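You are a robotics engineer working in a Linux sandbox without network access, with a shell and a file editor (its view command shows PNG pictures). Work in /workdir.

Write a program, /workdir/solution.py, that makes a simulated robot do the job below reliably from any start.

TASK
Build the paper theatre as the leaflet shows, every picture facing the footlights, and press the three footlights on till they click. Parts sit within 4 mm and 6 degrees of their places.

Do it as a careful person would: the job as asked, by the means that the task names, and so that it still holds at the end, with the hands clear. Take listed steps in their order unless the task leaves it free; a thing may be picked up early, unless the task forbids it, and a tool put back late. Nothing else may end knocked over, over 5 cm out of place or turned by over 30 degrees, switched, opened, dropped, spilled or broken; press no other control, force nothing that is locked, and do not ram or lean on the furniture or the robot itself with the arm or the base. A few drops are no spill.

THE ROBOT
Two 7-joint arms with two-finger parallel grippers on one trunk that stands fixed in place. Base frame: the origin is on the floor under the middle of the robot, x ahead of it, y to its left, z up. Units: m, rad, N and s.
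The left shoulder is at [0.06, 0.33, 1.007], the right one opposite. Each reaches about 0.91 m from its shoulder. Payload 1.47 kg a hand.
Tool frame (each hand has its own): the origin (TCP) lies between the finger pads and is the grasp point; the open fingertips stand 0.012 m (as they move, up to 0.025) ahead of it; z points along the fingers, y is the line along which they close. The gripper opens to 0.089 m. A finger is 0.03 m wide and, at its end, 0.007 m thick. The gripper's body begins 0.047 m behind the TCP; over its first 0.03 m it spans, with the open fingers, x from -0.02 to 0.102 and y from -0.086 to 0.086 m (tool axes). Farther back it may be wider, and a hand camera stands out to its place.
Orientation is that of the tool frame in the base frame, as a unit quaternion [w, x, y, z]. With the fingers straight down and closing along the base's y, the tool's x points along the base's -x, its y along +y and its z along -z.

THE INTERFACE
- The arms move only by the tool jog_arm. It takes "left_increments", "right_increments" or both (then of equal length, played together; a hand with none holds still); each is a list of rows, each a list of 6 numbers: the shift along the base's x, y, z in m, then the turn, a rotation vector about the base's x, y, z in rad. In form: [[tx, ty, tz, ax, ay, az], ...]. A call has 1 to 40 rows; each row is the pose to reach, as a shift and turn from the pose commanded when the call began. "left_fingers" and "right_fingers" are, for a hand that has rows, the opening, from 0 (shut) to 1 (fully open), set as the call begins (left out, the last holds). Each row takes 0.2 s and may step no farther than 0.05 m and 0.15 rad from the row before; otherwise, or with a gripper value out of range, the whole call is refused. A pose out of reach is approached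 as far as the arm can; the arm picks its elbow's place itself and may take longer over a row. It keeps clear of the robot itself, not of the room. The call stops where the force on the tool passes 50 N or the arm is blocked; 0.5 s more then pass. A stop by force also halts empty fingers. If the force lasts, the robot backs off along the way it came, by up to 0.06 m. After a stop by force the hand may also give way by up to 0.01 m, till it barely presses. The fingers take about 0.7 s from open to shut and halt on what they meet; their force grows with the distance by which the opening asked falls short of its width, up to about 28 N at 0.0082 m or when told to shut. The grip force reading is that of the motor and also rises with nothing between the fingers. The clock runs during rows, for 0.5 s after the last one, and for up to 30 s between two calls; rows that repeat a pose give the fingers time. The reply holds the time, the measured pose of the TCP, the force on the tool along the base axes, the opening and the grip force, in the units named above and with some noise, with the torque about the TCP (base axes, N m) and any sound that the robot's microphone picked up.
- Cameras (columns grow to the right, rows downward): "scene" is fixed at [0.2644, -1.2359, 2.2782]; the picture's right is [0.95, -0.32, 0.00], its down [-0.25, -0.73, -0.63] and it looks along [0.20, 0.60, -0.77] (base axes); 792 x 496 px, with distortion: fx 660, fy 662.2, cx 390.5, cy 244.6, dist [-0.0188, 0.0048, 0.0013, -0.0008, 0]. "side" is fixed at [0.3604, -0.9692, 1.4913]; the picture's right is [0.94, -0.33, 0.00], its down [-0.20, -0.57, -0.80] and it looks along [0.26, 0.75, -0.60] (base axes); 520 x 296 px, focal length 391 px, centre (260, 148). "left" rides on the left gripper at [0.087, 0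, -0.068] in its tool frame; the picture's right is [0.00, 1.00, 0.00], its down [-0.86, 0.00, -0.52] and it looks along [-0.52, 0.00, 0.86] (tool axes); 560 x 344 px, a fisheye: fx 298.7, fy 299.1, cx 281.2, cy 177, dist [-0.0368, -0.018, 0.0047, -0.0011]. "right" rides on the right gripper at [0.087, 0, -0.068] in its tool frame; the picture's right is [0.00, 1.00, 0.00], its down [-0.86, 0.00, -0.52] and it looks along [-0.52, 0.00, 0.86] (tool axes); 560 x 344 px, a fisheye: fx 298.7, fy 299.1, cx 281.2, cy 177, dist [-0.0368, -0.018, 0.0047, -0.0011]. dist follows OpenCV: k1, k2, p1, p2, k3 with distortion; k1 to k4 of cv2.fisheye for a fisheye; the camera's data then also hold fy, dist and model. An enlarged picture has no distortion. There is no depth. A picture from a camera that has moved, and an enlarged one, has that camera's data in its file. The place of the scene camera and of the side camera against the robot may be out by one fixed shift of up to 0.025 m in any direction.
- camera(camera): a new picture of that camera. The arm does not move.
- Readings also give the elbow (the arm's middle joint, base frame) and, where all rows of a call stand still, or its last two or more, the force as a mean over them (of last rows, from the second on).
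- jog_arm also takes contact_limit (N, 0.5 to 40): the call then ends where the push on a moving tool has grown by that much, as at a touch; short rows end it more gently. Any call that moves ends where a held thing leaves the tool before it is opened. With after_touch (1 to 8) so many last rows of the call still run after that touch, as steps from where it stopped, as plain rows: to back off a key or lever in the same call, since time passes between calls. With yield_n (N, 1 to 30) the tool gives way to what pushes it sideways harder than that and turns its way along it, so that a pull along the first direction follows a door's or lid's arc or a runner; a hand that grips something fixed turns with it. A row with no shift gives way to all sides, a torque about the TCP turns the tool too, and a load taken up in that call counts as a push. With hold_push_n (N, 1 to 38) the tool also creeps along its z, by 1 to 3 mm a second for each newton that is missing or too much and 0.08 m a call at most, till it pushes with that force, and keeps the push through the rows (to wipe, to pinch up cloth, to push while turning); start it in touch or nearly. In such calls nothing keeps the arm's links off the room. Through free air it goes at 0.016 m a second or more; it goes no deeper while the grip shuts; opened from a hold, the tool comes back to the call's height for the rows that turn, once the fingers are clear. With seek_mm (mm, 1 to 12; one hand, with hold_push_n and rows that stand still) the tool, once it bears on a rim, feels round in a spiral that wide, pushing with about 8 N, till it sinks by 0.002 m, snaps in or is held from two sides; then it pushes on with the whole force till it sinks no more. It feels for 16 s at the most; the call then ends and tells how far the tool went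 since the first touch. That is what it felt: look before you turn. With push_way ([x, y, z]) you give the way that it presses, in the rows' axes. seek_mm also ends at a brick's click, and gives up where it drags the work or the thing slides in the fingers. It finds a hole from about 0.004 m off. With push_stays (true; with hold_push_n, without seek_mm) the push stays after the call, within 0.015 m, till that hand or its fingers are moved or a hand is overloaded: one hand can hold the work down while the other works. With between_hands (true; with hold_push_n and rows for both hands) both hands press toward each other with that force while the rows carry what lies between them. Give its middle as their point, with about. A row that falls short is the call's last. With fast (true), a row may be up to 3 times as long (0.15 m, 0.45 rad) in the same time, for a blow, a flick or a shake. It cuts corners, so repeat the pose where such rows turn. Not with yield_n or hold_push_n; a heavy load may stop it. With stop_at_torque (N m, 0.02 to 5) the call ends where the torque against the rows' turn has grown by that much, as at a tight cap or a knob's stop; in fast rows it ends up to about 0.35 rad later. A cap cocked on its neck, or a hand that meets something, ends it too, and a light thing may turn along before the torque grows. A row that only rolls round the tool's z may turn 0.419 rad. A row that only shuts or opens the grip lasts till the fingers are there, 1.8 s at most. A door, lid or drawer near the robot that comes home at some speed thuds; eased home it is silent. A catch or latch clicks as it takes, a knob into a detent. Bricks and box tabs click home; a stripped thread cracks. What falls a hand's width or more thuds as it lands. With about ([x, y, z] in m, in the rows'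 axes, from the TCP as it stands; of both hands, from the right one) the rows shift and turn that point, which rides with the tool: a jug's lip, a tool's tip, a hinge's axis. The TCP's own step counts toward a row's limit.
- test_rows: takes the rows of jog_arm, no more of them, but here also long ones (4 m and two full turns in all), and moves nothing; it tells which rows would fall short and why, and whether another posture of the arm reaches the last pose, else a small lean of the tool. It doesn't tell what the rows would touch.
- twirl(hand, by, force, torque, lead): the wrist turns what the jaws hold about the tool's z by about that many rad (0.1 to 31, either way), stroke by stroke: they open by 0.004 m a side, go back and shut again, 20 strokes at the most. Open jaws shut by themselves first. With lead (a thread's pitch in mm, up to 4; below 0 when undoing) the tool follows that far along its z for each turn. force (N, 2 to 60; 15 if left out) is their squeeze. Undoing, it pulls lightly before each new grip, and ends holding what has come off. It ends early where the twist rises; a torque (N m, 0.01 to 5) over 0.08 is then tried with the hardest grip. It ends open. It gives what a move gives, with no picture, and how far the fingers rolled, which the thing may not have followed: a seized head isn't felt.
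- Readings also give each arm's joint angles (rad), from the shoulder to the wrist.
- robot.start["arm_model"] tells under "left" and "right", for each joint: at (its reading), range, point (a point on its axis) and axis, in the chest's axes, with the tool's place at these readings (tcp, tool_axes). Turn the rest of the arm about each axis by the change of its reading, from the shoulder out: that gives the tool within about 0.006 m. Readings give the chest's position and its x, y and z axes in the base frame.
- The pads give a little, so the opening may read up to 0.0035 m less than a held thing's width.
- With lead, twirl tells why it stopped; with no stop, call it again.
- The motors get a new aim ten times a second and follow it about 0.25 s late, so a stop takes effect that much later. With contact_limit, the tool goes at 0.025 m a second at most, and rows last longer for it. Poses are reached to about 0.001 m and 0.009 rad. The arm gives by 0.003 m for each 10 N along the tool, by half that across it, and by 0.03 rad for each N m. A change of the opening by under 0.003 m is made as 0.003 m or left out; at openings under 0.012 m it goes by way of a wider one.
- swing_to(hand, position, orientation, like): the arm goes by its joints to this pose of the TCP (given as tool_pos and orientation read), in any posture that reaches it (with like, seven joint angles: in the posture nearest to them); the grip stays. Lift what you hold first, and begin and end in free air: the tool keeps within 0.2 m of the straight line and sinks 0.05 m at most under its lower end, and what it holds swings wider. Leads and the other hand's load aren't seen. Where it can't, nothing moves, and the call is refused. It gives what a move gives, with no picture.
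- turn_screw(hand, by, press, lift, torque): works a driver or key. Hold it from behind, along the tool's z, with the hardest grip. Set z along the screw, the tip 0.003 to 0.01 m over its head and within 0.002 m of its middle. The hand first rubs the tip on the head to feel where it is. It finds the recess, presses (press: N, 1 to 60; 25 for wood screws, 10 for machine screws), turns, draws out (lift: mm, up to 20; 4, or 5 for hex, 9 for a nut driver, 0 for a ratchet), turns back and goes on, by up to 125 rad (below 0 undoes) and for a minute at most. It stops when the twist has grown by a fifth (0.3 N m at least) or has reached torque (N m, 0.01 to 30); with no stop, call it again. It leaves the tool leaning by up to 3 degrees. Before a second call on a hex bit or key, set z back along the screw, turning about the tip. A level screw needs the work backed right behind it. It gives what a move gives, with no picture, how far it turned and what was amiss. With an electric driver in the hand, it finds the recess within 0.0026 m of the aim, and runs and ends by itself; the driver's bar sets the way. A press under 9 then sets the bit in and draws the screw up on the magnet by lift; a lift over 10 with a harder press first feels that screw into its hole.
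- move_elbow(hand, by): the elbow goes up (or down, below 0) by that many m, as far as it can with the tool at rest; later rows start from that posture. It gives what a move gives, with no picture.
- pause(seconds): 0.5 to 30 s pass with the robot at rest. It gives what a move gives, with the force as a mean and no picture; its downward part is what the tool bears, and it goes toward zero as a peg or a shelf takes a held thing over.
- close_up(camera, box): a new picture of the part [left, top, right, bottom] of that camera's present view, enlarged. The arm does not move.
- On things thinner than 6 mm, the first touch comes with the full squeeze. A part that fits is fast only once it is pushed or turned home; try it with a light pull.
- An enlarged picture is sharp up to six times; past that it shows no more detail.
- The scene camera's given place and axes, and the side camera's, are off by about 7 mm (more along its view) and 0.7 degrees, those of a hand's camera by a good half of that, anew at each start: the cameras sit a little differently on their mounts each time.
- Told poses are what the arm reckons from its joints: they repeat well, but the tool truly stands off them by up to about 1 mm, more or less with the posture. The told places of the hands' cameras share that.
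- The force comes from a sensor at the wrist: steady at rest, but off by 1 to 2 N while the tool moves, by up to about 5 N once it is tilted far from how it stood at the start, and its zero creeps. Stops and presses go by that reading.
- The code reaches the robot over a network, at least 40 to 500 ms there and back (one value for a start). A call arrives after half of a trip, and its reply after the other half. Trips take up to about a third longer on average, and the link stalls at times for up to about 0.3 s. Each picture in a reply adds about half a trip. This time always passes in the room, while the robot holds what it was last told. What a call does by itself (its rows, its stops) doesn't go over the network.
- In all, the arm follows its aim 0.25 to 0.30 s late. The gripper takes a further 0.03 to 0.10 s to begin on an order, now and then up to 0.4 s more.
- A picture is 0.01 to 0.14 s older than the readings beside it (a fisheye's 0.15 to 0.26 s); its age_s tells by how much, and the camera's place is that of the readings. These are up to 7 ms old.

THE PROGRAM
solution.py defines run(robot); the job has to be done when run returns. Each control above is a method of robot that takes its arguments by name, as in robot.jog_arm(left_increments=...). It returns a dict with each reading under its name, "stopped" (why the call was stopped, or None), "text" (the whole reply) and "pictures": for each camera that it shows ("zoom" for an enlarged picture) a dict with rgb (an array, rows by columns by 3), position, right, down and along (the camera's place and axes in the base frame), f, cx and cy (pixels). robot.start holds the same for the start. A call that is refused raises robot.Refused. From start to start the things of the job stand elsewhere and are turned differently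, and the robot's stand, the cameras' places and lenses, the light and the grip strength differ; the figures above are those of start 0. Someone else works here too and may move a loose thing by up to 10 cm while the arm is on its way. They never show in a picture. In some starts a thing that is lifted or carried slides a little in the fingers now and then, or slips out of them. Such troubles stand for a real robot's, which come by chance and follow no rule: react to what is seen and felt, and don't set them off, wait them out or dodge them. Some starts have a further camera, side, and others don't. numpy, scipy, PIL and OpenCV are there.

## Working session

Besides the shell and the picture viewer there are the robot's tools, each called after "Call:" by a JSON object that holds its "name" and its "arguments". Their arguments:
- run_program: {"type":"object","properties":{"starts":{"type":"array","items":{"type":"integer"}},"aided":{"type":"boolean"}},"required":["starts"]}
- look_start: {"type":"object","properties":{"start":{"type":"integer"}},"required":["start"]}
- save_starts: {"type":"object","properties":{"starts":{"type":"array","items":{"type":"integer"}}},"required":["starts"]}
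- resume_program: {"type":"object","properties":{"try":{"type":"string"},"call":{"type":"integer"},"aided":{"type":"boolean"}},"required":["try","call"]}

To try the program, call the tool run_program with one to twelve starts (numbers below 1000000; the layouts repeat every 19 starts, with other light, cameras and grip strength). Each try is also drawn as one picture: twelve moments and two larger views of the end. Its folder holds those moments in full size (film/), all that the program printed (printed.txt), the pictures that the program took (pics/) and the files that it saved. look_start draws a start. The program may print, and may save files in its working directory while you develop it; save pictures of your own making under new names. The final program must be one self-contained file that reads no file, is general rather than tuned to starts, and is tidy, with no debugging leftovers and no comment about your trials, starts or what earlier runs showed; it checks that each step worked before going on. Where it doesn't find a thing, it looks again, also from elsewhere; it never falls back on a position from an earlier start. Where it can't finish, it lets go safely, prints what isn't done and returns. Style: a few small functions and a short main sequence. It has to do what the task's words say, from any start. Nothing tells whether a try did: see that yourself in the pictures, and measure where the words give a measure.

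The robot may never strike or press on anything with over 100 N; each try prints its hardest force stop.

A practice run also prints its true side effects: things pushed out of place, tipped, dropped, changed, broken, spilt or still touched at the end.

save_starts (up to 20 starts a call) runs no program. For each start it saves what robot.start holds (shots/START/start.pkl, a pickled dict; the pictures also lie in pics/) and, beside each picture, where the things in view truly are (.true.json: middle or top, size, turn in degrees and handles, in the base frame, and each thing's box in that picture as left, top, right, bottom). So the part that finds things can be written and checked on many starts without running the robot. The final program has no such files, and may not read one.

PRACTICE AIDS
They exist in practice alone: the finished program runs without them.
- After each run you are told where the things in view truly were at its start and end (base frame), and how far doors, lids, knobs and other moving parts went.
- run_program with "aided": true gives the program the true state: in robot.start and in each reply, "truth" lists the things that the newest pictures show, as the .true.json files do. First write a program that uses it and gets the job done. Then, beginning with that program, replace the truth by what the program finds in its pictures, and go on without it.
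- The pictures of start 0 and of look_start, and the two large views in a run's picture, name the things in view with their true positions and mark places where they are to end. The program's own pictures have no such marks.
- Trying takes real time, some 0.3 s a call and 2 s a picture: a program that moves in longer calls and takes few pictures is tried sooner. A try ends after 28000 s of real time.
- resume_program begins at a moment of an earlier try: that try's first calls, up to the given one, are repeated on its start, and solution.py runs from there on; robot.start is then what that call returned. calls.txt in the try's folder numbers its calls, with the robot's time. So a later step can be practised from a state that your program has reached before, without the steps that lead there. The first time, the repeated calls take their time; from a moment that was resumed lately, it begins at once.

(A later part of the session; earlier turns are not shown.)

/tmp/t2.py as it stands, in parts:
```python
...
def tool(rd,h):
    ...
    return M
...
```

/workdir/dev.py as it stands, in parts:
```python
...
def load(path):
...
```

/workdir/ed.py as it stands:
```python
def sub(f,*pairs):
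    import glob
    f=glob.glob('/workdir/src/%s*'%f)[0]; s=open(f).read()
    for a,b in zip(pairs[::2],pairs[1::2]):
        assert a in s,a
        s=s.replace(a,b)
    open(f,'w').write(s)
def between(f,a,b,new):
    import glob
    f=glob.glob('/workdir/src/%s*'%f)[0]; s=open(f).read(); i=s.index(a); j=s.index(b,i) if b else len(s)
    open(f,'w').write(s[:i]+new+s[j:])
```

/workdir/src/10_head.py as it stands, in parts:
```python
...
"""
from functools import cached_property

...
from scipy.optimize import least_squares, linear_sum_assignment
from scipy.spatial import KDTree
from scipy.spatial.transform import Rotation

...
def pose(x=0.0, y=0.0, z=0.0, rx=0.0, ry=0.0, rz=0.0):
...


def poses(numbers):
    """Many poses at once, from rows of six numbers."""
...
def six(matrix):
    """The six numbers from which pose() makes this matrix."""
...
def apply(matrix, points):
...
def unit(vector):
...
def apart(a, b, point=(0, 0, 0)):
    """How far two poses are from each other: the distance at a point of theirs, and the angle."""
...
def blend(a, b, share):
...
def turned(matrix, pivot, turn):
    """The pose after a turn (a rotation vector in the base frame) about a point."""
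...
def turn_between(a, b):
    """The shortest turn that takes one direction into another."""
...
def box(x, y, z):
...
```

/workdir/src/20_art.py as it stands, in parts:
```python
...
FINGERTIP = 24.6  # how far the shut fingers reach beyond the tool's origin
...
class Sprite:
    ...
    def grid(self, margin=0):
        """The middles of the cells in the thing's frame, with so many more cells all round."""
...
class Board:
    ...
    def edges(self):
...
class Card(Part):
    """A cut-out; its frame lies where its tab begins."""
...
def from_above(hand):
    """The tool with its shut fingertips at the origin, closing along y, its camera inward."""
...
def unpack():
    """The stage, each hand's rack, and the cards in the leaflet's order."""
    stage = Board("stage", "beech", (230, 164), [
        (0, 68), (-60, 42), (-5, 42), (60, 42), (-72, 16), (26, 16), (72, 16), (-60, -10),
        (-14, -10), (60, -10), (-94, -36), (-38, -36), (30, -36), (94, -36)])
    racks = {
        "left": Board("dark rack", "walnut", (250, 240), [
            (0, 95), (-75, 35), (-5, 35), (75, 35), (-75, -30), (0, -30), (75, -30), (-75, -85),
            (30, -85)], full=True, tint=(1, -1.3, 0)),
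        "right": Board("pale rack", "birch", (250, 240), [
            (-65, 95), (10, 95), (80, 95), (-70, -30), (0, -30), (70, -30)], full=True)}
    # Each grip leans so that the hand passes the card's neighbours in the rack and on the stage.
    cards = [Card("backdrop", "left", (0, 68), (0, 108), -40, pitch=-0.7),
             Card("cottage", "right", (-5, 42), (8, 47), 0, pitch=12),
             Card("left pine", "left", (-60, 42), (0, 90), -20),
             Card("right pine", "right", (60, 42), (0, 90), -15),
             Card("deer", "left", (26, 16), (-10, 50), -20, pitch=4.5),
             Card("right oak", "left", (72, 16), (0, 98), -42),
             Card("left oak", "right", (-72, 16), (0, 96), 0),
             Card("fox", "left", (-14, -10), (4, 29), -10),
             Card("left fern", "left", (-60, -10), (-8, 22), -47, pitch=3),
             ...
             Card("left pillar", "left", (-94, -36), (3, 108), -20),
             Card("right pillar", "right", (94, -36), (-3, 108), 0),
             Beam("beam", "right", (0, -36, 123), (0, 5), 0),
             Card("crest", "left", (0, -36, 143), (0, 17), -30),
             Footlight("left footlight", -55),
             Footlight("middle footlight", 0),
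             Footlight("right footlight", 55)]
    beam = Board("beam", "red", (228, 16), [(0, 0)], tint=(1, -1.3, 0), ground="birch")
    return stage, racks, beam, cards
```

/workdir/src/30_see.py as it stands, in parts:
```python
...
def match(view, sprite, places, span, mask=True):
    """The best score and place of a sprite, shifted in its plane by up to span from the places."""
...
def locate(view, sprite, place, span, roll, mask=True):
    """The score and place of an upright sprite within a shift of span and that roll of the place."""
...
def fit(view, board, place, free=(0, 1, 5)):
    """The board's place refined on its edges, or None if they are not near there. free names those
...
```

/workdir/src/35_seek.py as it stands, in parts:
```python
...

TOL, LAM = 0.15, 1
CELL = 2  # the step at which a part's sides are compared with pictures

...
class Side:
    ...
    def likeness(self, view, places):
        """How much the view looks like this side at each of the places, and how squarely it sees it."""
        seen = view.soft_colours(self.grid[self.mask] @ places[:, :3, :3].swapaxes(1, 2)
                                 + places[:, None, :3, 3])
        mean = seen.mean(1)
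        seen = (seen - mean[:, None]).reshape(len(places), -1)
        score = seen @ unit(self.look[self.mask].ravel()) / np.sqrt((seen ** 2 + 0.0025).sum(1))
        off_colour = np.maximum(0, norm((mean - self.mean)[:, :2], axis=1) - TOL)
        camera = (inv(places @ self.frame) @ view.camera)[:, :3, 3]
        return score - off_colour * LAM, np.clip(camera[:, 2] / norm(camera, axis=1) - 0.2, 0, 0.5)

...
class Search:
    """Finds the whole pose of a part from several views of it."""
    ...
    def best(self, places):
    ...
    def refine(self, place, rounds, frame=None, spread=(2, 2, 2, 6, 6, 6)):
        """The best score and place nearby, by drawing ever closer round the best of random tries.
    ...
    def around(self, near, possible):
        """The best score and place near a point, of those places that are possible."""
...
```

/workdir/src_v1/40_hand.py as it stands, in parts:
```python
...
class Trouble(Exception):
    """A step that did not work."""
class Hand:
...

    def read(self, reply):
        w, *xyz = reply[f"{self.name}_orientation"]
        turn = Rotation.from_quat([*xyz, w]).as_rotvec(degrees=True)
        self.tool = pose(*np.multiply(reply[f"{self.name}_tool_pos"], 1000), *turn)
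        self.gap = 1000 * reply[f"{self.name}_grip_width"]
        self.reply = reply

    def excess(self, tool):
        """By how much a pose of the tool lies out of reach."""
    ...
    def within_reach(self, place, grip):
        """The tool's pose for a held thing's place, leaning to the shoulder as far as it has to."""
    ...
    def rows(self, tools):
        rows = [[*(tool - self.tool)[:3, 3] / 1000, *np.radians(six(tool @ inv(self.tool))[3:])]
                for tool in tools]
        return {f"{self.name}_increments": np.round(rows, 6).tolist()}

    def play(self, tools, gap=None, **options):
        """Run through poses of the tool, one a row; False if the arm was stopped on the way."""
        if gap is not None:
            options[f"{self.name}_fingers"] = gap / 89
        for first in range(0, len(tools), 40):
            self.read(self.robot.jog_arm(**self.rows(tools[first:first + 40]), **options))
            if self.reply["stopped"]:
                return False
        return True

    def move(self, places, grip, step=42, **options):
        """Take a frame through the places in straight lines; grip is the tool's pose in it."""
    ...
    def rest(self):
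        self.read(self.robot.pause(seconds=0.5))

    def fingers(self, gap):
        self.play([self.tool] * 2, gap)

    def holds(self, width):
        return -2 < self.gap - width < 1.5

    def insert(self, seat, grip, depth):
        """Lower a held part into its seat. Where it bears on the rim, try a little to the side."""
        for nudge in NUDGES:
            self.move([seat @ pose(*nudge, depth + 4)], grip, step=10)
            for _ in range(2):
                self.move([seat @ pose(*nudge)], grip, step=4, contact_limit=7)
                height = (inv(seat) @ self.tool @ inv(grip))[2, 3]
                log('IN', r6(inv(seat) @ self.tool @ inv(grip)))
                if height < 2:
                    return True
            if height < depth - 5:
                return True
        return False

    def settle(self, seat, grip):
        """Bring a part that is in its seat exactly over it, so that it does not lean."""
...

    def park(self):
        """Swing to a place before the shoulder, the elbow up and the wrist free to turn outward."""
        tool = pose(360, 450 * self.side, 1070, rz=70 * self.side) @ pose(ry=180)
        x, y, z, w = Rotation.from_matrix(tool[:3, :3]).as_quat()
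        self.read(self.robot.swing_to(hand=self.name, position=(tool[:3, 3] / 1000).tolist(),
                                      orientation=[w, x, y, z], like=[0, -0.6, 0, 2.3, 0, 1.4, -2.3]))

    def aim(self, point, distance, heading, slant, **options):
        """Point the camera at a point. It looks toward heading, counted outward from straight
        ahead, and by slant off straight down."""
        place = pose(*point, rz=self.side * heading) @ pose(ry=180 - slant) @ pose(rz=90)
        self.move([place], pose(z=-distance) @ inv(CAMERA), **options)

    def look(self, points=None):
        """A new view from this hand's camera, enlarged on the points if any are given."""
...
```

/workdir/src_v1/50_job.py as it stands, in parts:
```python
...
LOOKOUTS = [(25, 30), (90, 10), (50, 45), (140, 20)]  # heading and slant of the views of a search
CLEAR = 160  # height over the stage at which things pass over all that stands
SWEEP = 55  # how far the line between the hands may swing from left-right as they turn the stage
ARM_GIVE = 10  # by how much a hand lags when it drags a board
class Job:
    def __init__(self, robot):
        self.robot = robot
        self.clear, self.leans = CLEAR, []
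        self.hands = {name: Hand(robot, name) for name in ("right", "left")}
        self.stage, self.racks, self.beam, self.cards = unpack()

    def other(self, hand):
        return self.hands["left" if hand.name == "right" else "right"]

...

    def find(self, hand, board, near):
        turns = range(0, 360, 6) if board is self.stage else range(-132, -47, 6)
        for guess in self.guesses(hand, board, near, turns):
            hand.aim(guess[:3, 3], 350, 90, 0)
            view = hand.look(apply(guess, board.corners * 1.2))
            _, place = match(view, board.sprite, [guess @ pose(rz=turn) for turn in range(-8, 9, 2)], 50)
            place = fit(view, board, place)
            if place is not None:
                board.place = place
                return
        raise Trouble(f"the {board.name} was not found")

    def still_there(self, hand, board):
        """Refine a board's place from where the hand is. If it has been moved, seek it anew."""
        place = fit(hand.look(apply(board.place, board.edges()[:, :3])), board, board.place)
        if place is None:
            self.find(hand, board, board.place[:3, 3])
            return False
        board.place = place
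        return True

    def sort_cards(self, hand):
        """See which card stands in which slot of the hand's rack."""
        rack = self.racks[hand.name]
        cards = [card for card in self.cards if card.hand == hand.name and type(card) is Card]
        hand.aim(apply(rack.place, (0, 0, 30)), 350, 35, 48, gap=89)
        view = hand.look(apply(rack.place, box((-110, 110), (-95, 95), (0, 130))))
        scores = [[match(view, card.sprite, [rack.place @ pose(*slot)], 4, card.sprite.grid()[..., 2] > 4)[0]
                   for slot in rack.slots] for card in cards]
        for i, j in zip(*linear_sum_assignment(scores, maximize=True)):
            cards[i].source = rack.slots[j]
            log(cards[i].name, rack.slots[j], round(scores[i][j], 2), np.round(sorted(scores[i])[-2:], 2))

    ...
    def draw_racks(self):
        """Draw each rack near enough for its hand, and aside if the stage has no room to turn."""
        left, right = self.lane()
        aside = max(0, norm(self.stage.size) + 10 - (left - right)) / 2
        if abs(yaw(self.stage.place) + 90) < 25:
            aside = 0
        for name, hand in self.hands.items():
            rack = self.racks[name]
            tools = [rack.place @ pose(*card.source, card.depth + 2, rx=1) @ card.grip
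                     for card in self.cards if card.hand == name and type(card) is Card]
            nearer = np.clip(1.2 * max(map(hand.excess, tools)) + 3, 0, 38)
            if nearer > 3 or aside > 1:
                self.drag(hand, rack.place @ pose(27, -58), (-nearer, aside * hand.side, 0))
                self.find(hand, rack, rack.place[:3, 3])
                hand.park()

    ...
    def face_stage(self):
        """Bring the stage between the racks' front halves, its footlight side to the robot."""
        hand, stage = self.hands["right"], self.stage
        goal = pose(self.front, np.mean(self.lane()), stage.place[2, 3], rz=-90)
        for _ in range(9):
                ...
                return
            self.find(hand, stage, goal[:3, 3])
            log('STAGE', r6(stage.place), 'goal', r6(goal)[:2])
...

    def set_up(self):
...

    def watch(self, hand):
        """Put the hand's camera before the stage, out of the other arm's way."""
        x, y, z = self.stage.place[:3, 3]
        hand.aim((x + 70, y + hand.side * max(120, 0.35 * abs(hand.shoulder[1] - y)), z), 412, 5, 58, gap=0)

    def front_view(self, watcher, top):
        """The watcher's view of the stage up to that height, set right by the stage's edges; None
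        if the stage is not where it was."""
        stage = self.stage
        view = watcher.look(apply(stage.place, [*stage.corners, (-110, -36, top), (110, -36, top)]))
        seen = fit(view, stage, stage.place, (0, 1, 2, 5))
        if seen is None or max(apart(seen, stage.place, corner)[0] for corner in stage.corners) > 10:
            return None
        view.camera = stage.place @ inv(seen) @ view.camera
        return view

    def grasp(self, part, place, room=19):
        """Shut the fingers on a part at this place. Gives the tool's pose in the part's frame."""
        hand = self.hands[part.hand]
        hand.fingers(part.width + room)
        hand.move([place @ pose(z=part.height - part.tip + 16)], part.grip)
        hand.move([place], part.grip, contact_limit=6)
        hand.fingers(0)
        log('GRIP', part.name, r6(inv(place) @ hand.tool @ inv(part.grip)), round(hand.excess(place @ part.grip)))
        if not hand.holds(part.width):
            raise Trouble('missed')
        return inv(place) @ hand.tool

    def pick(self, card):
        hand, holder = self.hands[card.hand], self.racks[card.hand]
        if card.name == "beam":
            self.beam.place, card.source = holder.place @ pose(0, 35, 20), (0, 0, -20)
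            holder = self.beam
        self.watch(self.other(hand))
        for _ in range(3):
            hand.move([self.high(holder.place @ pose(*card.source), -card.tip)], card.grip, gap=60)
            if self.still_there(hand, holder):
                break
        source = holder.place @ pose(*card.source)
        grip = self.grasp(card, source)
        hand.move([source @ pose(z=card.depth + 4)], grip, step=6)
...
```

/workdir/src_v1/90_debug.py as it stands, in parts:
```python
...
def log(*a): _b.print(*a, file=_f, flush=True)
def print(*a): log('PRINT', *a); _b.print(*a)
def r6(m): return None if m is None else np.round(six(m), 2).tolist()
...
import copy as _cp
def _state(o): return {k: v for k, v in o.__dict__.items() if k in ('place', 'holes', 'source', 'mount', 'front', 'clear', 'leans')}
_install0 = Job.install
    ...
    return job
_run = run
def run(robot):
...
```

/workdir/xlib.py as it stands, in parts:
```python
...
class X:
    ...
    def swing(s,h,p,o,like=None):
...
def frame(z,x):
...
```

View /workdir/start0/pics/000_side.png

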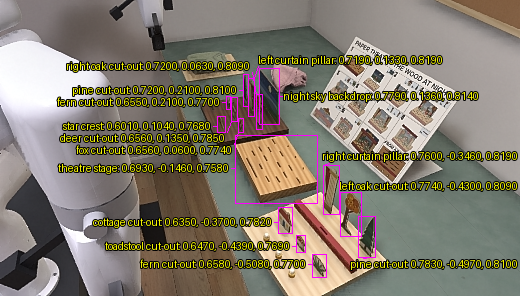

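```bash
cd /workdir && python3 - <<'E'
from ed import *
sub('35','TOL, LAM = 0.15, 1\n','','axis=1) - TOL)','axis=1) - 0.15)','off_colour * LAM','off_colour')
sub('10','from functools import cached_property','from contextlib import suppress\nfrom functools import cache, cached_property\nfrom itertools import product')
sub('10','from scipy.spatial import KDTree\n','from scipy.spatial import KDTree\n')
sub('40','''    def read(self, reply):
''','''    def read(self, reply, asked=None):
        """Take in a reply. The pose last asked for, if it was reached, tells better than the
        measured one what the next rows will count from."""
''','''        self.gap = 1000 * reply[f"{self.name}_grip_width"]
''','''        reached = asked is not None and not reply["stopped"] and max(apart(asked, self.tool)) < 2.5
        self.asked = blend(asked, self.tool, 0.3) if reached else self.tool
        self.gap = 1000 * reply[f"{self.name}_grip_width"]
''','''(tool - self.tool)[:3, 3] / 1000, *np.radians(six(tool @ inv(self.tool))[3:])]''','''(tool - self.asked)[:3, 3] / 1000, *np.radians(six(tool @ inv(self.asked))[3:])]''',
'''            self.read(self.robot.jog_arm(**self.rows(tools[first:first + 40]), **options))
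''','''            some = tools[first:first + 40]
            self.read(self.robot.jog_arm(**self.rows(some), **options), some[-1])
''','self.robot.pause(seconds=0.5))','self.robot.pause(seconds=0.5), self.asked)','self.play([self.tool] * 2, gap)','self.play([self.asked] * 2, gap)')
between('40','    def holds(self, width):','    def insert(','''    def holds(self, width):
        return -2 < self.gap - width < 1.5

    def pinch(self, width):
        """Shut the fingers on a card's edges, so lightly that it does not buckle."""
        for gap in np.arange(width + 3.5, width - 9, -1.5):
            self.fingers(gap)
            if self.gap > gap + 0.4 and self.reply[f"{self.name}_gripper_force"] > 5:
                return True
            self.fingers(gap + 4)
        return False

''')
between('40','    def park(self):','    def aim(','''    def swing(self, tool):
        """Go to a pose by the joints, with the elbow up and the wrist as little twisted as may be."""
        x, y, z, w = Rotation.from_matrix(tool[:3, :3]).as_quat()
        self.read(self.robot.swing_to(hand=self.name, position=(tool[:3, 3] / 1000).tolist(),
                                      orientation=[w, x, y, z], like=[0, -0.6, 0, 2.3, 0, 1.4, -2.3]))

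    def park(self):
        self.swing(pose(360, 450 * self.side, 1070, rz=70 * self.side) @ pose(ry=180))

''')
E
grep -n "swing\|park" runs/029_start19/calls.txt | head -5; grep -E "^  #.* (l|r) (pick|put) " runs/029_start19/log.txt | sed -E 's/ at \[.*q / q /' | awk 'NR%9==1' | head -20; grep -E " (l|r) aim" runs/029_start19/log.txt | sed -E 's/ at \[.*q / q /' | head -14
```

```text
1:1 2.6 s swing_to
2:2 5.6 s swing_to
23:23 55.9 s swing_to
44:44 111.4 s swing_to
53:53 136.0 s swing_to
  #99 t299.3 l pick n17 q [0.0, 1.0, 0.1, 0.7, 0.7, 1.4, -1.6] 
  #125 t351.4 r pick n5 q [-0.1, 0.4, -0.0, 1.9, 0.0, 0.9, -1.8] 
  #142 t386.4 l pick n17 q [0.1, 0.7, -0.1, 1.2, 0.4, 1.3, -1.6] 
  #168 t437.2 r pick n5 q [-0.1, 0.9, -0.1, 1.0, -0.2, 1.2, -1.8] 
  #189 t479.3 l pick n5 q [0.3, 0.4, -0.2, 1.4, 0.4, 1.3, -1.5] 
  #210 t516.2 l put n9 q [0.6, 0.7, 0.0, 1.0, 0.6, 1.0, -1.1] 
  #231 t562.0 r put n5 q [0.7, 0.5, -0.4, 1.6, 0.2, 1.1, -1.3] 
  #253 view 56 l put (560, 560)
  #283 t656.4 l put n5 q [0.3, 0.6, 0.2, 1.8, 1.2, 0.6, -2.1] 
  #305 t700.3 r put n10 q [0.3, 0.6, -0.9, 1.6, 1.1, 1.8, -2.4] 
  #329 t746.9 l pick n17 q [0.2, 0.2, -0.1, 1.9, 0.5, 1.1, -1.7] 
  #355 t795.0 l pick n5 q [0.2, 0.7, -0.0, 1.2, 0.4, 1.2, -1.5] 
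  #376 t837.8 r pick n5 q [2.8, -0.8, -2.4, 0.7, -0.5, 1.7, -1.6] 
  #397 t875.9 r put n9 q [2.6, -0.2, -2.2, 1.8, -0.2, 1.2, -1.1] 
  #418 t917.0 l put n2 q [0.7, 0.5, -0.0, 1.5, 0.5, 0.9, -1.1] 
  #3 t10.0 r aim/guesses/calibrate n17 q [0.3, 0.3, 0.3, 1.4, -0.1, 1.5, -2.1] 
  #5 t15.0 r aim/calibrate n9 q [0.3, -0.1, 0.2, 2.3, -0.4, 0.6, -2.1] 
  #8 t21.8 r aim/calibrate n17 q [0.3, 0.8, 0.2, 0.8, -0.0, 1.5, -1.2] 
  #11 t28.5 r aim/calibrate n17 q [0.3, 0.4, -0.0, 1.5, 0.1, 0.9, -0.1] 
  #14 t35.2 r aim/calibrate n17 q [-0.3, 0.6, 0.2, 1.3, 0.7, 1.4, -1.8] 
  #17 t42.0 r aim/guesses/find n17 q [-0.3, 0.2, 0.2, 1.6, -0.0, 1.4, -2.8] 
  #19 t47.5 r aim/find n17 q [-0.5, 0.8, 0.1, 0.8, 0.4, 1.8, -1.9] 
  #21 t52.7 r aim/sort_cards n17 q [-0.2, -0.1, 0.2, 2.2, -0.2, 0.8, -2.4] 
  #24 t63.7 l aim/guesses/calibrate n30 q [0.6, 0.7, 0.4, 0.9, -0.3, 1.4, -1.8] 
  #26 t68.1 l aim/calibrate n5 q [0.7, 0.6, 0.3, 1.3, -0.6, 1.1, -1.7] 
  #29 t74.8 l aim/calibrate n17 q [0.6, 0.8, 0.3, 0.8, -0.2, 1.1, -0.8] 
  #32 t81.6 l aim/calibrate n17 q [0.7, 0.8, 0.0, 0.8, -0.1, 1.0, 0.4] 
  #35 t88.4 l aim/calibrate n17 q [-0.1, 0.8, 0.7, 1.1, 0.3, 1.0, -1.3] 
  #38 t95.1 l aim/guesses/find n17 q [-0.1, 0.4, 0.7, 1.3, -0.3, 1.5, -2.1] 
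```

```bash
cd /workdir && cat > src/45_grips.py <<'E'
# ------------------------------------------------------------------- gripping a part that lies anyhow

ROOM = 12  # by how much the fingers open wider than what they are to take


def fingertip(gap):
    return np.sqrt(55 ** 2 - (gap / 2 - 8) ** 2) - 29.8


def overlap(tool, gap, points, margin=2):
    """How deep each point lies in the hand or in the way that it came by; below 0 if clear."""
    half, tip = gap / 2, fingertip(gap)
    low, high, wide, front = np.transpose([[
        (-15, 15, half + 7, tip), (-9, 9, half + 14, tip - 6), (-13, 13, half + 25, tip - 24),
        (-9, 9, half + 50, -32), (-24, 24, 52, -45), (0, 106, 17, -56), (-63, 42, 50, -80)]])
    x, y, z = apply(inv(tool), points).T
    inside = (low - margin < x) & (x < high + margin) & (np.abs(y) < wide + margin)
    return np.where(inside, front, -np.inf).max(0) - z


def hand_points(tool, gap):
    points = np.mgrid[-65:110:5, -95:96:5, -125:26:5].reshape(3, -1).T
    between = (np.abs(points[:, 1]) < gap / 2 - 2) & (points[:, 2] > -30)
    return apply(tool, points[(overlap(pose(), gap, points) > -2) & ~between])


def grip_on(part, turn, lane, depth):
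    """The fingers so turned, so far to the side and so deep over a part: how poor a hold that is,
    the tool's pose and the width held. None if the part would not stay in them."""
    points = apply(inv(turn), part.points - part.middle)
    x, y, z = points.T
    end = z[np.abs(x - lane) < 15].min() + depth
    held, nearly = ((np.abs(x - lane) < 15 + more) & (z < end + more) for more in (0, 3))
    low, high = y[held].min(), y[held].max()
    touched = [points[held & (np.abs(y - level) < 1)][:, ::2] for level in (low, high)]
    a, b = (spots[norm(spots, axis=1).argmin()] for spots in touched)
    if abs(turn[1, 1]) > 0.5:
        firm = np.ptp(x[held & (z < end - 3)]) > 12
        flaw = 0.3 * norm(a) - 2 * depth
    else:
        firm = 15 < high - low < 72 and np.ptp(y[nearly]) < high - low + 4 and norm(a - b) < (high - low) / 3
        flaw = 60 + 1.5 * (norm(a) + norm(b)) - 3 * min(depth, 9)
    grip = pose(*part.middle) @ turn @ pose(lane, (low + high) / 2, end - fingertip(high - low))
    return (flaw, grip, high - low) if firm else None


@cache
def face_grips(part):
    grips = []
    for spin, flip in product(range(0, 360, 15), (0, 180)):
        turn = pose(ry=spin) @ pose(rz=flip)
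        x = apply(inv(turn), part.points - part.middle)[:, 0]
        lanes = np.arange(x.min() + 4, x.max() - 3, 6)
        grips += [grip_on(part, turn, lane, depth) for lane, depth in product(lanes, (8, 12, 17))]
    return [grip for grip in grips if grip]


@cache
def edge_grips(part):
    turns = [pose(ry=spin) @ pose(rz=90) @ pose(ry=pitch)
             for spin, pitch in product(range(0, 360, 15), np.arange(0, 360, 22.5))]
    grips = [grip_on(part, *way) for way in product(turns, (-14, -7, 0, 7, 14), (2.4, 6, 12))]
    return [grip for grip in grips if grip]


def free_grips(grips, obstacles, cost):
    """Those grips at which the hand meets no obstacle, the best first, each with its width."""
    for _, grip, width in sorted(grips, key=lambda each: each[0] + cost(each[1])):
        if overlap(grip, width + ROOM, obstacles).max() < 0:
            yield grip, width


E
export OMP_NUM_THREADS=1; python3 - <<'E'
from dev import *
from sol import *
import time
stage,racks,beam,cards=unpack()
for c in cards[:16]:
    t=time.time(); f=face_grips(c); e=edge_grips(c)
    flat=[g for g in e if g[1][1,2]>0.99 and abs(apply(g[1],(0,0,fingertip(g[2])))[1])<1.5]
    b=min(flat,key=lambda g:g[0]) if flat else None
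    print(c.name,len(c.points),len(f),len(e),len(flat),b and (round(b[0]),np.round(b[1][:3,3]),np.round(b[1][:3,1],2),round(b[2])),round(time.time()-t,1))
E
```

```text
backdrop 3732 2815 0 0 None 1.8
cottage 646 1074 2938 92 (57, array([-14., -18.,  20.]), array([-0.,  0.,  1.]), 67) 0.7
left pine 816 1391 1452 26 (58, array([ -0., -23.,  52.]), array([-1.,  0.,  0.]), 38) 0.8
right pine 816 1391 1452 26 (58, array([ -0., -23.,  52.]), array([-1.,  0.,  0.]), 38) 0.8
deer 596 1042 2396 54 (57, array([-14., -21.,  30.]), array([0.71, 0.  , 0.71]), 54) 0.7
right oak 860 1577 1504 26 (58, array([  5., -24.,  44.]), array([-1.,  0.,  0.]), 18) 0.7
left oak 842 1573 1464 20 (58, array([ -5., -24.,  45.]), array([-1.,  0.,  0.]), 18) 0.7
fox 448 853 3444 106 (57, array([-14., -21.,  14.]), array([ 0.,  0., -1.]), 56) 0.5
left fern 454 888 3486 120 (57, array([ 14., -22.,  14.]), array([-0.26,  0.  ,  0.97]), 50) 0.5
right fern 454 888 3486 120 (57, array([ 14., -22.,  14.]), array([-0.26,  0.  ,  0.97]), 50) 0.5
toadstool 368 771 3545 112 (57, array([-13., -22.,  15.]), array([0.5 , 0.  , 0.87]), 47) 0.5
hare 380 773 2978 96 (57, array([ -5., -24.,  14.]), array([0.87, 0.  , 0.5 ]), 34) 0.5
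left pillar 1090 1691 1243 4 (58, array([  1., -24.,  49.]), array([-1.,  0.,  0.]), 34) 0.7
right pillar 1060 1690 1241 4 (57, array([ -1., -24.,  49.]), array([-1.,  0.,  0.]), 34) 0.6
beam 1534 2311 1103 0 None 0.8
crest 526 919 2088 64 (57, array([ 12., -22.,  -0.]), array([0.5 , 0.  , 0.87]), 45) 0.5<string>:715: RuntimeWarning: invalid value encountered in sqrt
```

```bash
cd /workdir && python3 - <<'E'
from ed import *
between('45','    if abs(turn[1, 1]) > 0.5:','@cache\ndef face','''    if abs(turn[1, 1]) > 0.5:
        firm = np.ptp(x[held & (z < end - 3)]) > 12
        flaw = 0.3 * norm(a) - 2 * depth
    else:
        firm = 15 < width < 72 and np.ptp(y[nearly]) < width + 4 and norm(a - b) < width / 3
        flaw = 50 + width / 5 + sum(norm(spot) + 0.4 * abs(spot[0] - lane) for spot in (a, b)) - 2 * depth
    if firm:
        return flaw, pose(*part.middle) @ turn @ pose(lane, low + width / 2, end - fingertip(width)), width


''')
sub('45','''    low, high = y[held].min(), y[held].max()
''','''    low, width = y[held].min(), np.ptp(y[held])
''','for level in (low, high)]','for level in (low, low + width)]')
sub('20','''    return stage, racks, beam, cards
''','''    for part in parts:
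        part.board = racks[part.hand]
    return stage, racks, beam, parts
''','    cards = [Card("backdrop"','    parts = [Card("backdrop"',"each hand's rack, and the cards in","each hand's rack, the beam's top, and the parts in")
s=open('src/50_job.py').read()
head=s[:s.index('    # cards\n')]
head=head.replace('self.beam, self.cards = unpack()','self.beam, self.parts = unpack()')
head=head.replace('''    def other(self, hand):''','''    def cards_of(self, hand):
        return [part for part in self.parts if part.hand == hand.name and type(part) is Card]

    def other(self, hand):''')
head=head.replace('''        rack = self.racks[hand.name]
        cards = [card for card in self.cards if card.hand == hand.name and type(card) is Card]
''','''        rack, cards = self.racks[hand.name], self.cards_of(hand)
''').replace('cards[i].source = rack.slots[j]','cards[i].spot = pose(*rack.slots[j])')
head=head.replace('''            tools = [rack.place @ pose(*card.source, card.depth + 2, rx=1) @ card.grip
                     for card in self.cards if card.hand == name and type(card) is Card]
''','''            tools = [card.place @ pose(z=card.depth + 2, rx=1) @ card.grip for card in self.cards_of(hand)]
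''')
head=head.replace('''    def find(self, hand, board, near):
        turns = range(0, 360, 6) if board is self.stage else range(-132, -47, 6)
''','''    def find(self, hand, board, near, turns=range(-132, -47, 6)):
''').replace('self.find(hand, stage, goal[:3, 3])','self.find(hand, stage, goal[:3, 3], range(0, 360, 6))')
head=head.replace('''        if place is None:
            self.find(hand, board, board.place[:3, 3])''','''        if place is None or apart(place, board.place)[0] > 6:
            self.find(hand, board, board.place[:3, 3])''')
head=head.replace('''        self.clear, self.leans = CLEAR, []
''','''        self.clear = 160  # the height over the stage at which things pass over all that stands
''').replace('CLEAR = 160  # height over the stage at which things pass over all that stands\n','')
head=head.replace('SWEEP = 55','SURVEY = [(15, 56), (45, 56), (20, 32), (90, 30), (90, 0), (140, 25)]  # and of those of a lost part\nSWEEP = 55')
open('src/50_job.py','w').write(head)
open('src/60_cards.py','w').write('''    # cards

    def watch(self, hand):
        """Put the hand's camera before the stage, out of the other arm's way."""
        x, y, z = self.stage.place[:3, 3]
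        hand.aim((x + 70, y + hand.side * max(120, 0.35 * abs(hand.shoulder[1] - y)), z), 412, 5, 58, gap=0)

    def front_view(self, watcher, top):
        """The watcher's view of the stage up to that height, set right by the stage's edges."""
        stage = self.stage
        view = watcher.look(apply(stage.place, [*stage.corners, (-110, -36, top), (110, -36, top)]))
        seen = fit(view, stage, stage.place, (0, 1, 2, 5))
        if seen is None or max(apart(seen, stage.place, corner)[0] for corner in stage.corners) > 10:
            raise Trouble("the stage is not where it was")
        view.camera = stage.place @ inv(seen) @ view.camera
        return view

    def see_portal(self, hand):
        """How far the beam lies off its place on the stage, seen from above."""
        top = pose(0, -36, 143)
        hand.aim((self.stage.place @ top)[:3, 3], 250, 90, 0, gap=89)
        hand.rest()
        view = hand.look(apply(self.stage.place @ top, self.beam.corners * (1.05, 8, 1)))
        stage = fit(view, self.stage, self.stage.place)
        seen = None if stage is None else fit(view, self.beam, stage @ top)
        if seen is None:
            raise Trouble("the beam is not seen on its pillars")
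        log('PORTAL', r6(inv(stage @ top) @ seen))
        return inv(stage @ top) @ seen

    def prepare(self, card):
        """The beam lies loose on its rack. Its seat and the crest's sway with the pillars."""
        hand = self.hands[card.hand]
        if card.name == "beam":
            leans = [six(part.spot)[3] for part in self.parts if "pillar" in part.name]
            left, right = (-2.3 * lean * (abs(lean) > 1.2) for lean in leans)
            log('LEAN', leans)
            card.tilt = pose(y=(left + right) / 2, rz=np.degrees((right - left) / 188))
            self.find(hand, self.beam, apply(card.place, (0, 0, card.height)))
            card.board, card.spot = self.beam, pose(z=-card.height)
        if card.name == "crest":
            card.tilt = self.see_portal(hand)

    def grasp(self, part):
        """Shut the fingers on a part. Gives the tool's pose in the part's frame."""
        hand = self.hands[part.hand]
        hand.fingers(part.width + 19)
        hand.move([part.place @ pose(z=part.height - part.tip + 16)], part.grip)
        hand.move([part.place], part.grip, contact_limit=6)
        log('GRIP', part.name, r6(inv(part.place) @ hand.tool @ inv(part.grip)))
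        if apart(hand.tool @ inv(part.grip), part.place)[0] > 7:
            raise Trouble(f"the hand did not get down to the {part.name}")
        hand.fingers(0)
        if not hand.holds(part.width):
            raise Trouble(f"the fingers missed the {part.name}")
        return inv(part.place) @ hand.tool

    def pick(self, card):
        hand = self.hands[card.hand]
        self.watch(self.other(hand))
        self.prepare(card)
        for _ in range(3):
            hand.move([self.high(card.place, -card.tip)], card.grip, gap=60)
            if self.still_there(hand, card.board):
                break
        grip = self.grasp(card)
        hand.move([card.place @ pose(z=card.depth + 4)], grip, step=6)
        hand.move([self.high(card.place, card.depth)], card.grip)

    def see_held(self, card, grip):
        """The tool's true pose on a card that hangs over the stage, as the watcher sees it."""
        hand, stage = self.hands[card.hand], self.stage
        hand.rest()
        if not hand.holds(card.width):
            raise Trouble(f"the {card.name} is no longer in the fingers")
        place = fit(hand.look(apply(stage.place, stage.edges()[:, :3])), stage, stage.place)
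        log('OWN', card.name, r6(place))
        if place is not None and apart(place, stage.place)[0] < 5:
            stage.place = place
        place = hand.tool @ inv(grip)
        view = self.front_view(self.other(hand), (inv(stage.place) @ place)[2, 3] + card.height + 12)
        local = apply(inv(grip), card.sprite.grid())
        mask = (np.abs(local[..., 0]) > 22) | (local[..., 2] > FINGERTIP + 6)
        score, seen = locate(view, card.sprite, place, 14, 12, mask)
        log('HELD', card.name, round(score, 2), r6(card.grip @ inv(hand.tool) @ seen))
        return inv(seen) @ hand.tool if score > 0.38 else grip

    def put(self, card):
        hand, stage, grip = self.hands[card.hand], self.stage, card.grip
        seat = pose(*card.slot) @ card.tilt
        hover = seat @ pose(0, -6, card.depth + 14)
        hand.move([self.high(stage.place @ hover, card.depth)], grip)
        for _ in range(3):
            hand.move([stage.place @ hover], grip)
            grip = self.see_held(card, grip)
            if hand.insert(stage.place @ seat @ pose(z=card.drop), grip, card.depth - card.drop):
                break
        else:
            raise Trouble(f"the {card.name} does not go in")
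        hand.settle(stage.place @ seat, grip)
        self.leave(card, grip)
        self.check_seated(card)

    def leave(self, card, grip):
        """Let go and draw back. A card that went in steeply pitched is righted by the open fingers."""
        hand, stage = self.hands[card.hand], self.stage
        hand.fingers(card.width + 6)
        if card.drop > 9:
            tip = stage.place @ pose(*card.slot) @ pose(8, 3, 61, rx=15)
            hand.move([tip], from_above(hand.name), step=3)
            hand.move([tip @ pose(z=30)], from_above(hand.name))
        place = hand.tool @ inv(grip)
        hand.move([place @ pose(z=card.height - card.tip + 14)], grip, step=12)
        self.clear = max(self.clear, pose(*card.slot)[2, 3] + card.height + 17)
        aside = stage.place @ pose(-170 * hand.side, 0)
        hand.move([self.high(place @ pose(y=-6), -card.tip), self.high(aside, -card.tip)], grip)

    def check_seated(self, card):
        stage, seat = self.stage, pose(*card.slot)
        view = self.front_view(self.other(self.hands[card.hand]), seat[2, 3] + card.height + 40)
        mask = card.sprite.grid()[..., 2] > 1
        score, seen = locate(view, card.sprite, stage.place @ seat, 16, 8, mask)
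        log('SEATED', card.name, round(score, 2), r6(inv(stage.place @ seat) @ seen))
        distance, angle = apart(seen, stage.place @ seat, card.middle)
        if score < 0.38 or distance > 3.5 or angle > 4:
            raise Trouble(f"the {card.name} is not seen in its place")
        if "pillar" in card.name:
            _, seen = match(view, card.sprite, [stage.place @ seat @ pose(rx=k / 4) for k in range(-12, 13)], 3, mask)
        card.board, card.spot = stage, inv(stage.place) @ seen
        stage.holes.pop(card.slot, None)

    # footlights

    def see_light(self, light, place, span):
        hand = self.hands[light.hand]
        view = hand.look(apply(place, box((-span - 12, span + 12), (-span - 12, span + 12), (0, 20))))
        return match(view, light.sprite, [place], span)

    def mount_light(self, light):
        hand, stage = self.hands[light.hand], self.stage
        if light.slot[0] < 0:
            for each in self.hands.values():
                each.park()
            hand.move([self.high(light.place)], light.grip)
        hand.move([light.place @ pose(z=45)], light.grip, gap=60)
        score, source = self.see_light(light, light.place, 20)
        if score < 0.6:
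            raise Trouble('no footlight')
        light.spot = inv(light.board.place) @ source
        grip = self.grasp(light)
        corner = stage.place @ pose((inv(stage.place) @ source)[0, 3], -70, 14)
        hand.move([source @ pose(z=25), corner, stage.place @ pose(*light.slot, 14)], grip)
        hand.rest()
        place = fit(hand.look(apply(stage.place, stage.corners)), stage, stage.place)
        if place is None:
            raise Trouble('stage moved')
        stage.place = place
        seat = stage.place @ pose(*light.slot)
        score, seen = self.see_light(light, hand.tool @ inv(grip), 7)
        log('HELD', light.name, round(score, 2), r6(grip @ inv(hand.tool) @ seen))
        if score < 0.6:
            raise Trouble('footlight tilted')
        grip = inv(seen) @ hand.tool
        hand.move([seat @ pose(z=9), seat @ pose(z=-9), seat], grip, step=2.5, contact_limit=28)
        if "snap" not in hand.reply["text"]:
            raise Trouble('no click')
        hand.fingers(light.width + 8)
        hand.move([seat @ pose(0, -2, 26)], grip, step=10)
        score, seen = self.see_light(light, seat, 7)
        log('SEATED', light.name, round(score, 2), r6(inv(seat) @ seen))
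        hand.move([corner @ pose(z=12)], grip)
        light.board, light.spot = stage, pose(*light.slot)

''')
open('src/70_recover.py','w').write('''    # parts that have slipped

    def ground(self, points):
        """The height of the board or of the table under each point."""
        heights = np.full(len(points), self.stage.place[2, 3] - 30.3)
        for board in (self.stage, *self.racks.values()):
            over = (np.abs(apply(inv(board.place), points)[:, :2]) < board.size / 2).all(1)
            heights[over] = board.place[2, 3]
        return heights

    def others(self, part):
        return np.vstack([apply(other.place, other.points) for other in self.parts if other is not part])

    def obstacles(self, part):
        """Points of all that stands round a part and of the ground, in the part's frame."""
        points = apply(part.place, part.middle) + np.mgrid[-180:181:3, -180:181:3, :1].reshape(3, -1).T
        points[:, 2] = self.ground(points)
        return apply(inv(part.place), np.vstack([points, self.others(part)]))

    def at_rest(self, part, place):
        """The place of a part, corrected by the ground that it must be lying on."""
        normal = place[:3, 1] * np.sign(place[2, 1])
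        if normal[2] > np.cos(np.radians(4)):
            place = turned(place, apply(place, part.middle), turn_between(normal, (0, 0, 1)))
        points = apply(place, part.points)
        gap = np.percentile(points[:, 2] - self.ground(points), 1)
        return pose(z=-gap * (abs(gap) < 3)) @ place

    def seek(self, part, near):
        """Find a lost part: near a point, else on or round its rack or the stage."""
        others = KDTree(self.others(part))

        def possible(place):
            points = apply(place, part.points)
            buried = points[:, 2] < self.ground(points) - 5
            return buried.mean() < 0.15 and (others.query(points)[0] < 4).mean() < 0.5

        rack = self.racks[part.hand].place
        for spot in (near, rack[:3, 3], self.stage.place[:3, 3], apply(self.stage.place, (0, 150, 0))):
            spot = np.r_[spot[:2], self.stage.place[2, 3]]
            hand, views = self.hands[part.hand], []
            for heading, slant in SURVEY:
                with suppress(Trouble):
                    hand.aim(spot, 370, heading, slant, gap=89)
                hand.rest()
                views.append(hand.look(spot + box((-130, 130), (-150, 150), (0, 30))))
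            hand.park()
            score, place = Search(part, views).around(spot, possible)
            log('NOTE seek', round(score, 2), [v.id for v in views], np.round(r6(place)))
            if score > 0.4:
                part.spot = inv(part.board.place) @ self.at_rest(part, place)
                return
        raise Trouble(f"the {part.name} was not found")

    def take(self, hand, part):
        """Take a part from where it lies by the best grip that the hand can reach, and lift it."""
        place = part.place

        def cost(grip):
            tool = place @ grip
            slant = np.degrees(np.arccos(-tool[2, 2].clip(-1, 1)))
            return slant / 2 + 60 * max(0, tool[:3, 0] @ unit(hand.shoulder - tool[:3, 3]) - 0.3)

        grips = [(-100, part.grip, part.width), *face_grips(part), *edge_grips(part)]
        grips = [each for each in grips if (place @ each[1])[2, 2] < -0.3 and hand.excess(place @ each[1]) < 0]
        for grip, width in islice(free_grips(grips, self.obstacles(part), cost), 0, 40, 4):
            tool = place @ grip
            before = tool @ pose(z=-22)
            try:
                hand.swing(hand.within_reach(self.high(before, 90), pose()))
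            except self.robot.Refused:
                continue
            log('NOTE take', hand.name, np.round(r6(grip)), round(width), 'down', tool[2, 2].round(2))
            hand.move([self.high(before, 25)], pose(), gap=width + ROOM)
            if not hand.move([before], pose(), contact_limit=6):
                raise Trouble(f"the hand met something on its way to the {part.name}")
            hand.move([tool @ pose(z=2)], pose(), step=1.5, contact_limit=3)
            log('NOTE down', r6(inv(tool) @ hand.tool)[:3])
            hand.shut(part, width)
            grip = inv(place) @ hand.tool
            hand.move([pose(z=22) @ hand.tool], pose(), step=5)
            hand.move([self.high(hand.tool, 40 + part.height)], pose(), step=25)
            return grip

    def meeting(self, giver, grip, wanted):
        """Places of a part in mid-air at which both hands can hold it, the most comfortable first."""
        turns = Rotation.random(3000, random_state=0).as_rotvec(degrees=True)
        places, comfort = poses(np.c_[0 * turns, turns]), 0
        for hand, tool in ((giver, grip), (self.other(giver), wanted)):
            axes = (places @ tool)[:, :3]
            comfort += axes[..., 2] @ (0.9, -1.6 * hand.side, -1) + axes[..., 0] @ (0.5, 0, 0.2)
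        middle = self.stage.place[0, 3] + 30, 0, self.high(pose(), 180)[2, 3]
        return [pose(*middle - apply(place, grip[:3, 3])) @ place for place in places[np.argsort(-comfort)[:60:6]]]

    def see_pivoted(self, hand, part, grip):
        """The grip on a card that is held by its edges, and so may have swung round in the fingers."""
        pivot = grip @ pose(z=fingertip(hand.gap) - 1.5)
        search = Search(part, [hand.look()])
        place = hand.tool @ inv(grip)
        place = search.best([place @ pivot @ pose(ry=turn) @ inv(pivot) for turn in range(-90, 91, 3)])
        score, place = search.refine(place, 12, pivot, (1.5, 0.5, 1, 0.5, 3, 3))
        log('NOTE pivot', round(score, 2), r6(inv(pivot) @ grip @ inv(hand.tool) @ place @ pivot))
        return inv(place) @ hand.tool

    def hand_over(self, giver, part, grip):
        """Pass a part to the other hand, which takes it as nearly as it can by the part's own grip,
        or opposite to that if it is to pass the part back."""
        taker = self.other(giver)
        own = taker.name == part.hand
        way = part.grip[:3, 2] * (1 if own else -1)
        grips = face_grips(part) + [(-100, part.grip, part.width)] * own
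        for _ in range(3):
            free = free_grips(grips, hand_points(grip, giver.gap), lambda other: -60 * other[:3, 2] @ way)
            wanted, _ = next(free, (None, None))
            if wanted is None:
                break
            for place in self.meeting(giver, grip, wanted):
                with suppress(self.robot.Refused):
                    giver.swing(place @ grip)
                    taker.swing(place @ wanted @ pose(z=-120))
                    break
            else:
                break
            log('NOTE over', taker.name, np.round(r6(wanted)), 'z', (place @ grip)[:3, 2].round(1), (place @ wanted)[:3, 2].round(1))
            if giver.gap < 1:
                break
            planned = grip
            if not giver.holds(part.width):
                grip = self.see_pivoted(giver, part, grip)
            if apart(grip, planned)[1] < 15:
                tool = giver.tool @ inv(grip) @ wanted
                taker.move([tool @ pose(z=-40)], pose(), gap=part.width + ROOM + 4)
                taker.move([tool], pose(), step=4, contact_limit=5)
                log('NOTE met', r6(inv(tool) @ taker.tool)[:3])
                taker.shut(part, part.width)
                grip = grip @ inv(giver.tool) @ taker.tool
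                giver.fingers(giver.gap + ROOM)
                giver.move([giver.tool @ pose(z=-110)], pose(), step=20)
                giver.park()
                return grip
            taker.park()
        raise Trouble(f"the {part.name} could not be passed to the other hand")

    def retrieve(self, part):
        """Get a part from where it lies into its own hand and grip."""
        own = self.hands[part.hand]
        for hand in (own, self.other(own)):
            grip = self.take(hand, part)
            if grip is not None:
                break
        else:
            raise Trouble(f"no hand can get at the {part.name}")
        for _ in range(6):
            if hand is own and max(apart(grip, part.grip)) < 6:
                own.swing(self.high(self.stage.place @ pose(-140 * own.side), 70) @ part.grip)
                self.watch(self.other(own))
                return
            hand, grip = self.other(hand), self.hand_over(hand, part, grip)
        raise Trouble(f"the {part.name} could not be taken by its top")

''')
sub('10','from itertools import product','from itertools import islice, product')
between('40','    def pinch(self','    def insert(','''    def shut(self, part, width):
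        """Shut the fingers on a part: on its faces hard, on its edges so lightly that it cannot buckle."""
        if abs(width - part.width) < 1:
            self.fingers(0)
            if self.holds(width):
                return
        else:
            for gap in np.arange(width + 5, width - 9, -1.5):
                self.fingers(gap)
                if self.gap > gap + 0.4 and self.reply[f"{self.name}_gripper_force"] > 5:
                    return
                self.fingers(gap + 4)
        raise Trouble(f"the fingers missed the {part.name}")

''')
sub('60','''        hand.fingers(0)
        if not hand.holds(part.width):
            raise Trouble(f"the fingers missed the {part.name}")
''','''        hand.shut(part, part.width)
''')
open('src/80_main.py','w').write('''    # the main sequence

    def hands_up(self):
        for hand in self.hands.values():
            if hand.tool[2, 3] < self.high(hand.tool, 60)[2, 3]:
                hand.move([self.high(hand.tool, 70)], pose(), step=25)
        for hand in self.hands.values():
            hand.park()

    def install(self, part):
        if type(part) is Footlight:
            return self.mount_light(part)
        self.pick(part)
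        self.put(part)


def run(robot):
    job = Job(robot)
    job.set_up()
    build(job)


def build(job):
    for part in job.parts:
        if part.board is not job.stage:
            job.install(part)
    job.hands_up()
''')
between('90','def _state(o)','_run = run','''def checkpoint(s):
    boards = [s.stage, *s.racks.values(), s.beam]
    _pk.dump(dict(clear=s.clear, boards=[(b.place, b.holes) for b in boards], mounts={k: h.mount for k, h in s.hands.items()}, spots=[(boards.index(p.board), p.spot, getattr(p, 'tilt', None)) for p in s.parts]), open(f'ck{_calls[0]}.pkl', 'wb'))
_install0 = Job.install
def _install(s, part):
    log('=====', part.name, _calls[0]); checkpoint(s)
    return _install0(s, part)
Job.install = _install
def restore(robot, path):
    job = Job(robot); d = _pk.load(open('/workdir/runs/' + path + '.pkl', 'rb')); _calls[0] = int(path.split('ck')[-1])
    boards = [job.stage, *job.racks.values(), job.beam]
    if 'first' in d:
        import glob; d0 = _pk.load(open(min(glob.glob('/workdir/runs/' + path.split('/')[0] + '/ck*.pkl'), key=lambda f: int(f.split('ck')[-1][:-4])), 'rb'))
        job.clear = d['job']['clear']; job.stage.__dict__.update(d['stage'])
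        for k in job.hands: job.hands[k].__dict__.update(d['hands'][k]); job.racks[k].__dict__.update(d['racks'][k])
        for p in job.parts:
            if p.name not in d['parts']: p.board, p.spot = job.stage, pose(*p.slot)
            elif type(p) is Card: p.spot = pose(*d0['parts'][p.name]['source'])
        return job
    job.clear = d['clear']
    for b, (b.place, b.holes) in zip(boards, d['boards']): pass
    for k, h in job.hands.items(): h.mount = d['mounts'][k]
    for p, (k, p.spot, p.tilt) in zip(job.parts, d['spots']): p.board = boards[k]
    return job
''')
E
ls runs/032_start0/ | grep -E "ck|drop" | tr '\n' ' '; grep NOTE runs/032_start0/log.txt; ls runs/032_start15/ | grep -E "ck|drop" | tr '\n' ' '; grep NOTE runs/032_start15/log.txt | head -3; ls shots
```

```text
ck110.pkl ck157.pkl ck177.pkl ck224.pkl ck244.pkl ck292.pkl ck312.pkl ck359.pkl ck380.pkl drop157.pkl drop224.pkl drop292.pkl drop359.pkl drop416.pkl drop443.pkl drop470.pkl NOTE drop at [ 581. -257.  943.] rack [-189.  -37.  183.] stage [ 99.  -4. 174.]
NOTE views [34, 35, 36, 37] 157
NOTE drop at [624.  82. 944.] rack [ 51. -56. 185.] stage [-242.   38.  175.]
NOTE views [47, 48, 49, 50] 224
NOTE drop at [588.   3. 943.] rack [128. -93. 185.] stage [-162.    2.  174.]
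NOTE views [60, 61, 62, 63] 292
NOTE drop at [ 543. -182.  943.] rack [-268.  -63.  183.] stage [ 26. -43. 174.]
NOTE views [73, 74, 75, 76] 359
NOTE trouble stopped in row 4 (left hand): the held thing left the tool; the commanded pose is now the measured one
NOTE drop at [ 601. -313.  943.] rack [-130.  -27.  183.] stage [155.  16. 174.]
NOTE views [83, 84, 85, 86] 416
NOTE drop at [ 605. -356.  939.] rack [-87. -29. 179.] stage [198.  21. 170.]
NOTE views [88, 89, 90, 91] 443
NOTE drop at [574.  52. 944.] rack [  80. -106.  185.] stage [-209.  -12.  175.]
NOTE views [93, 94, 95, 96] 470
ck132.pkl ck152.pkl ck200.pkl ck220.pkl ck267.pkl ck287.pkl ck334.pkl ck354.pkl ck84.pkl drop132.pkl drop200.pkl drop267.pkl drop334.pkl drop402.pkl drop429.pkl NOTE drop at [ 597. -147.  944.] rack [-218.  -72.  185.] stage [ 48.  -4. 173.]
NOTE views [30, 31, 32, 33] 132
NOTE drop at [602.  73. 945.] rack [105. -71. 185.] stage [-170.   -4.  174.]
0
1
10
11
12
13
14
15
16
17
18
2
3
4
5
6
7
8
9
```

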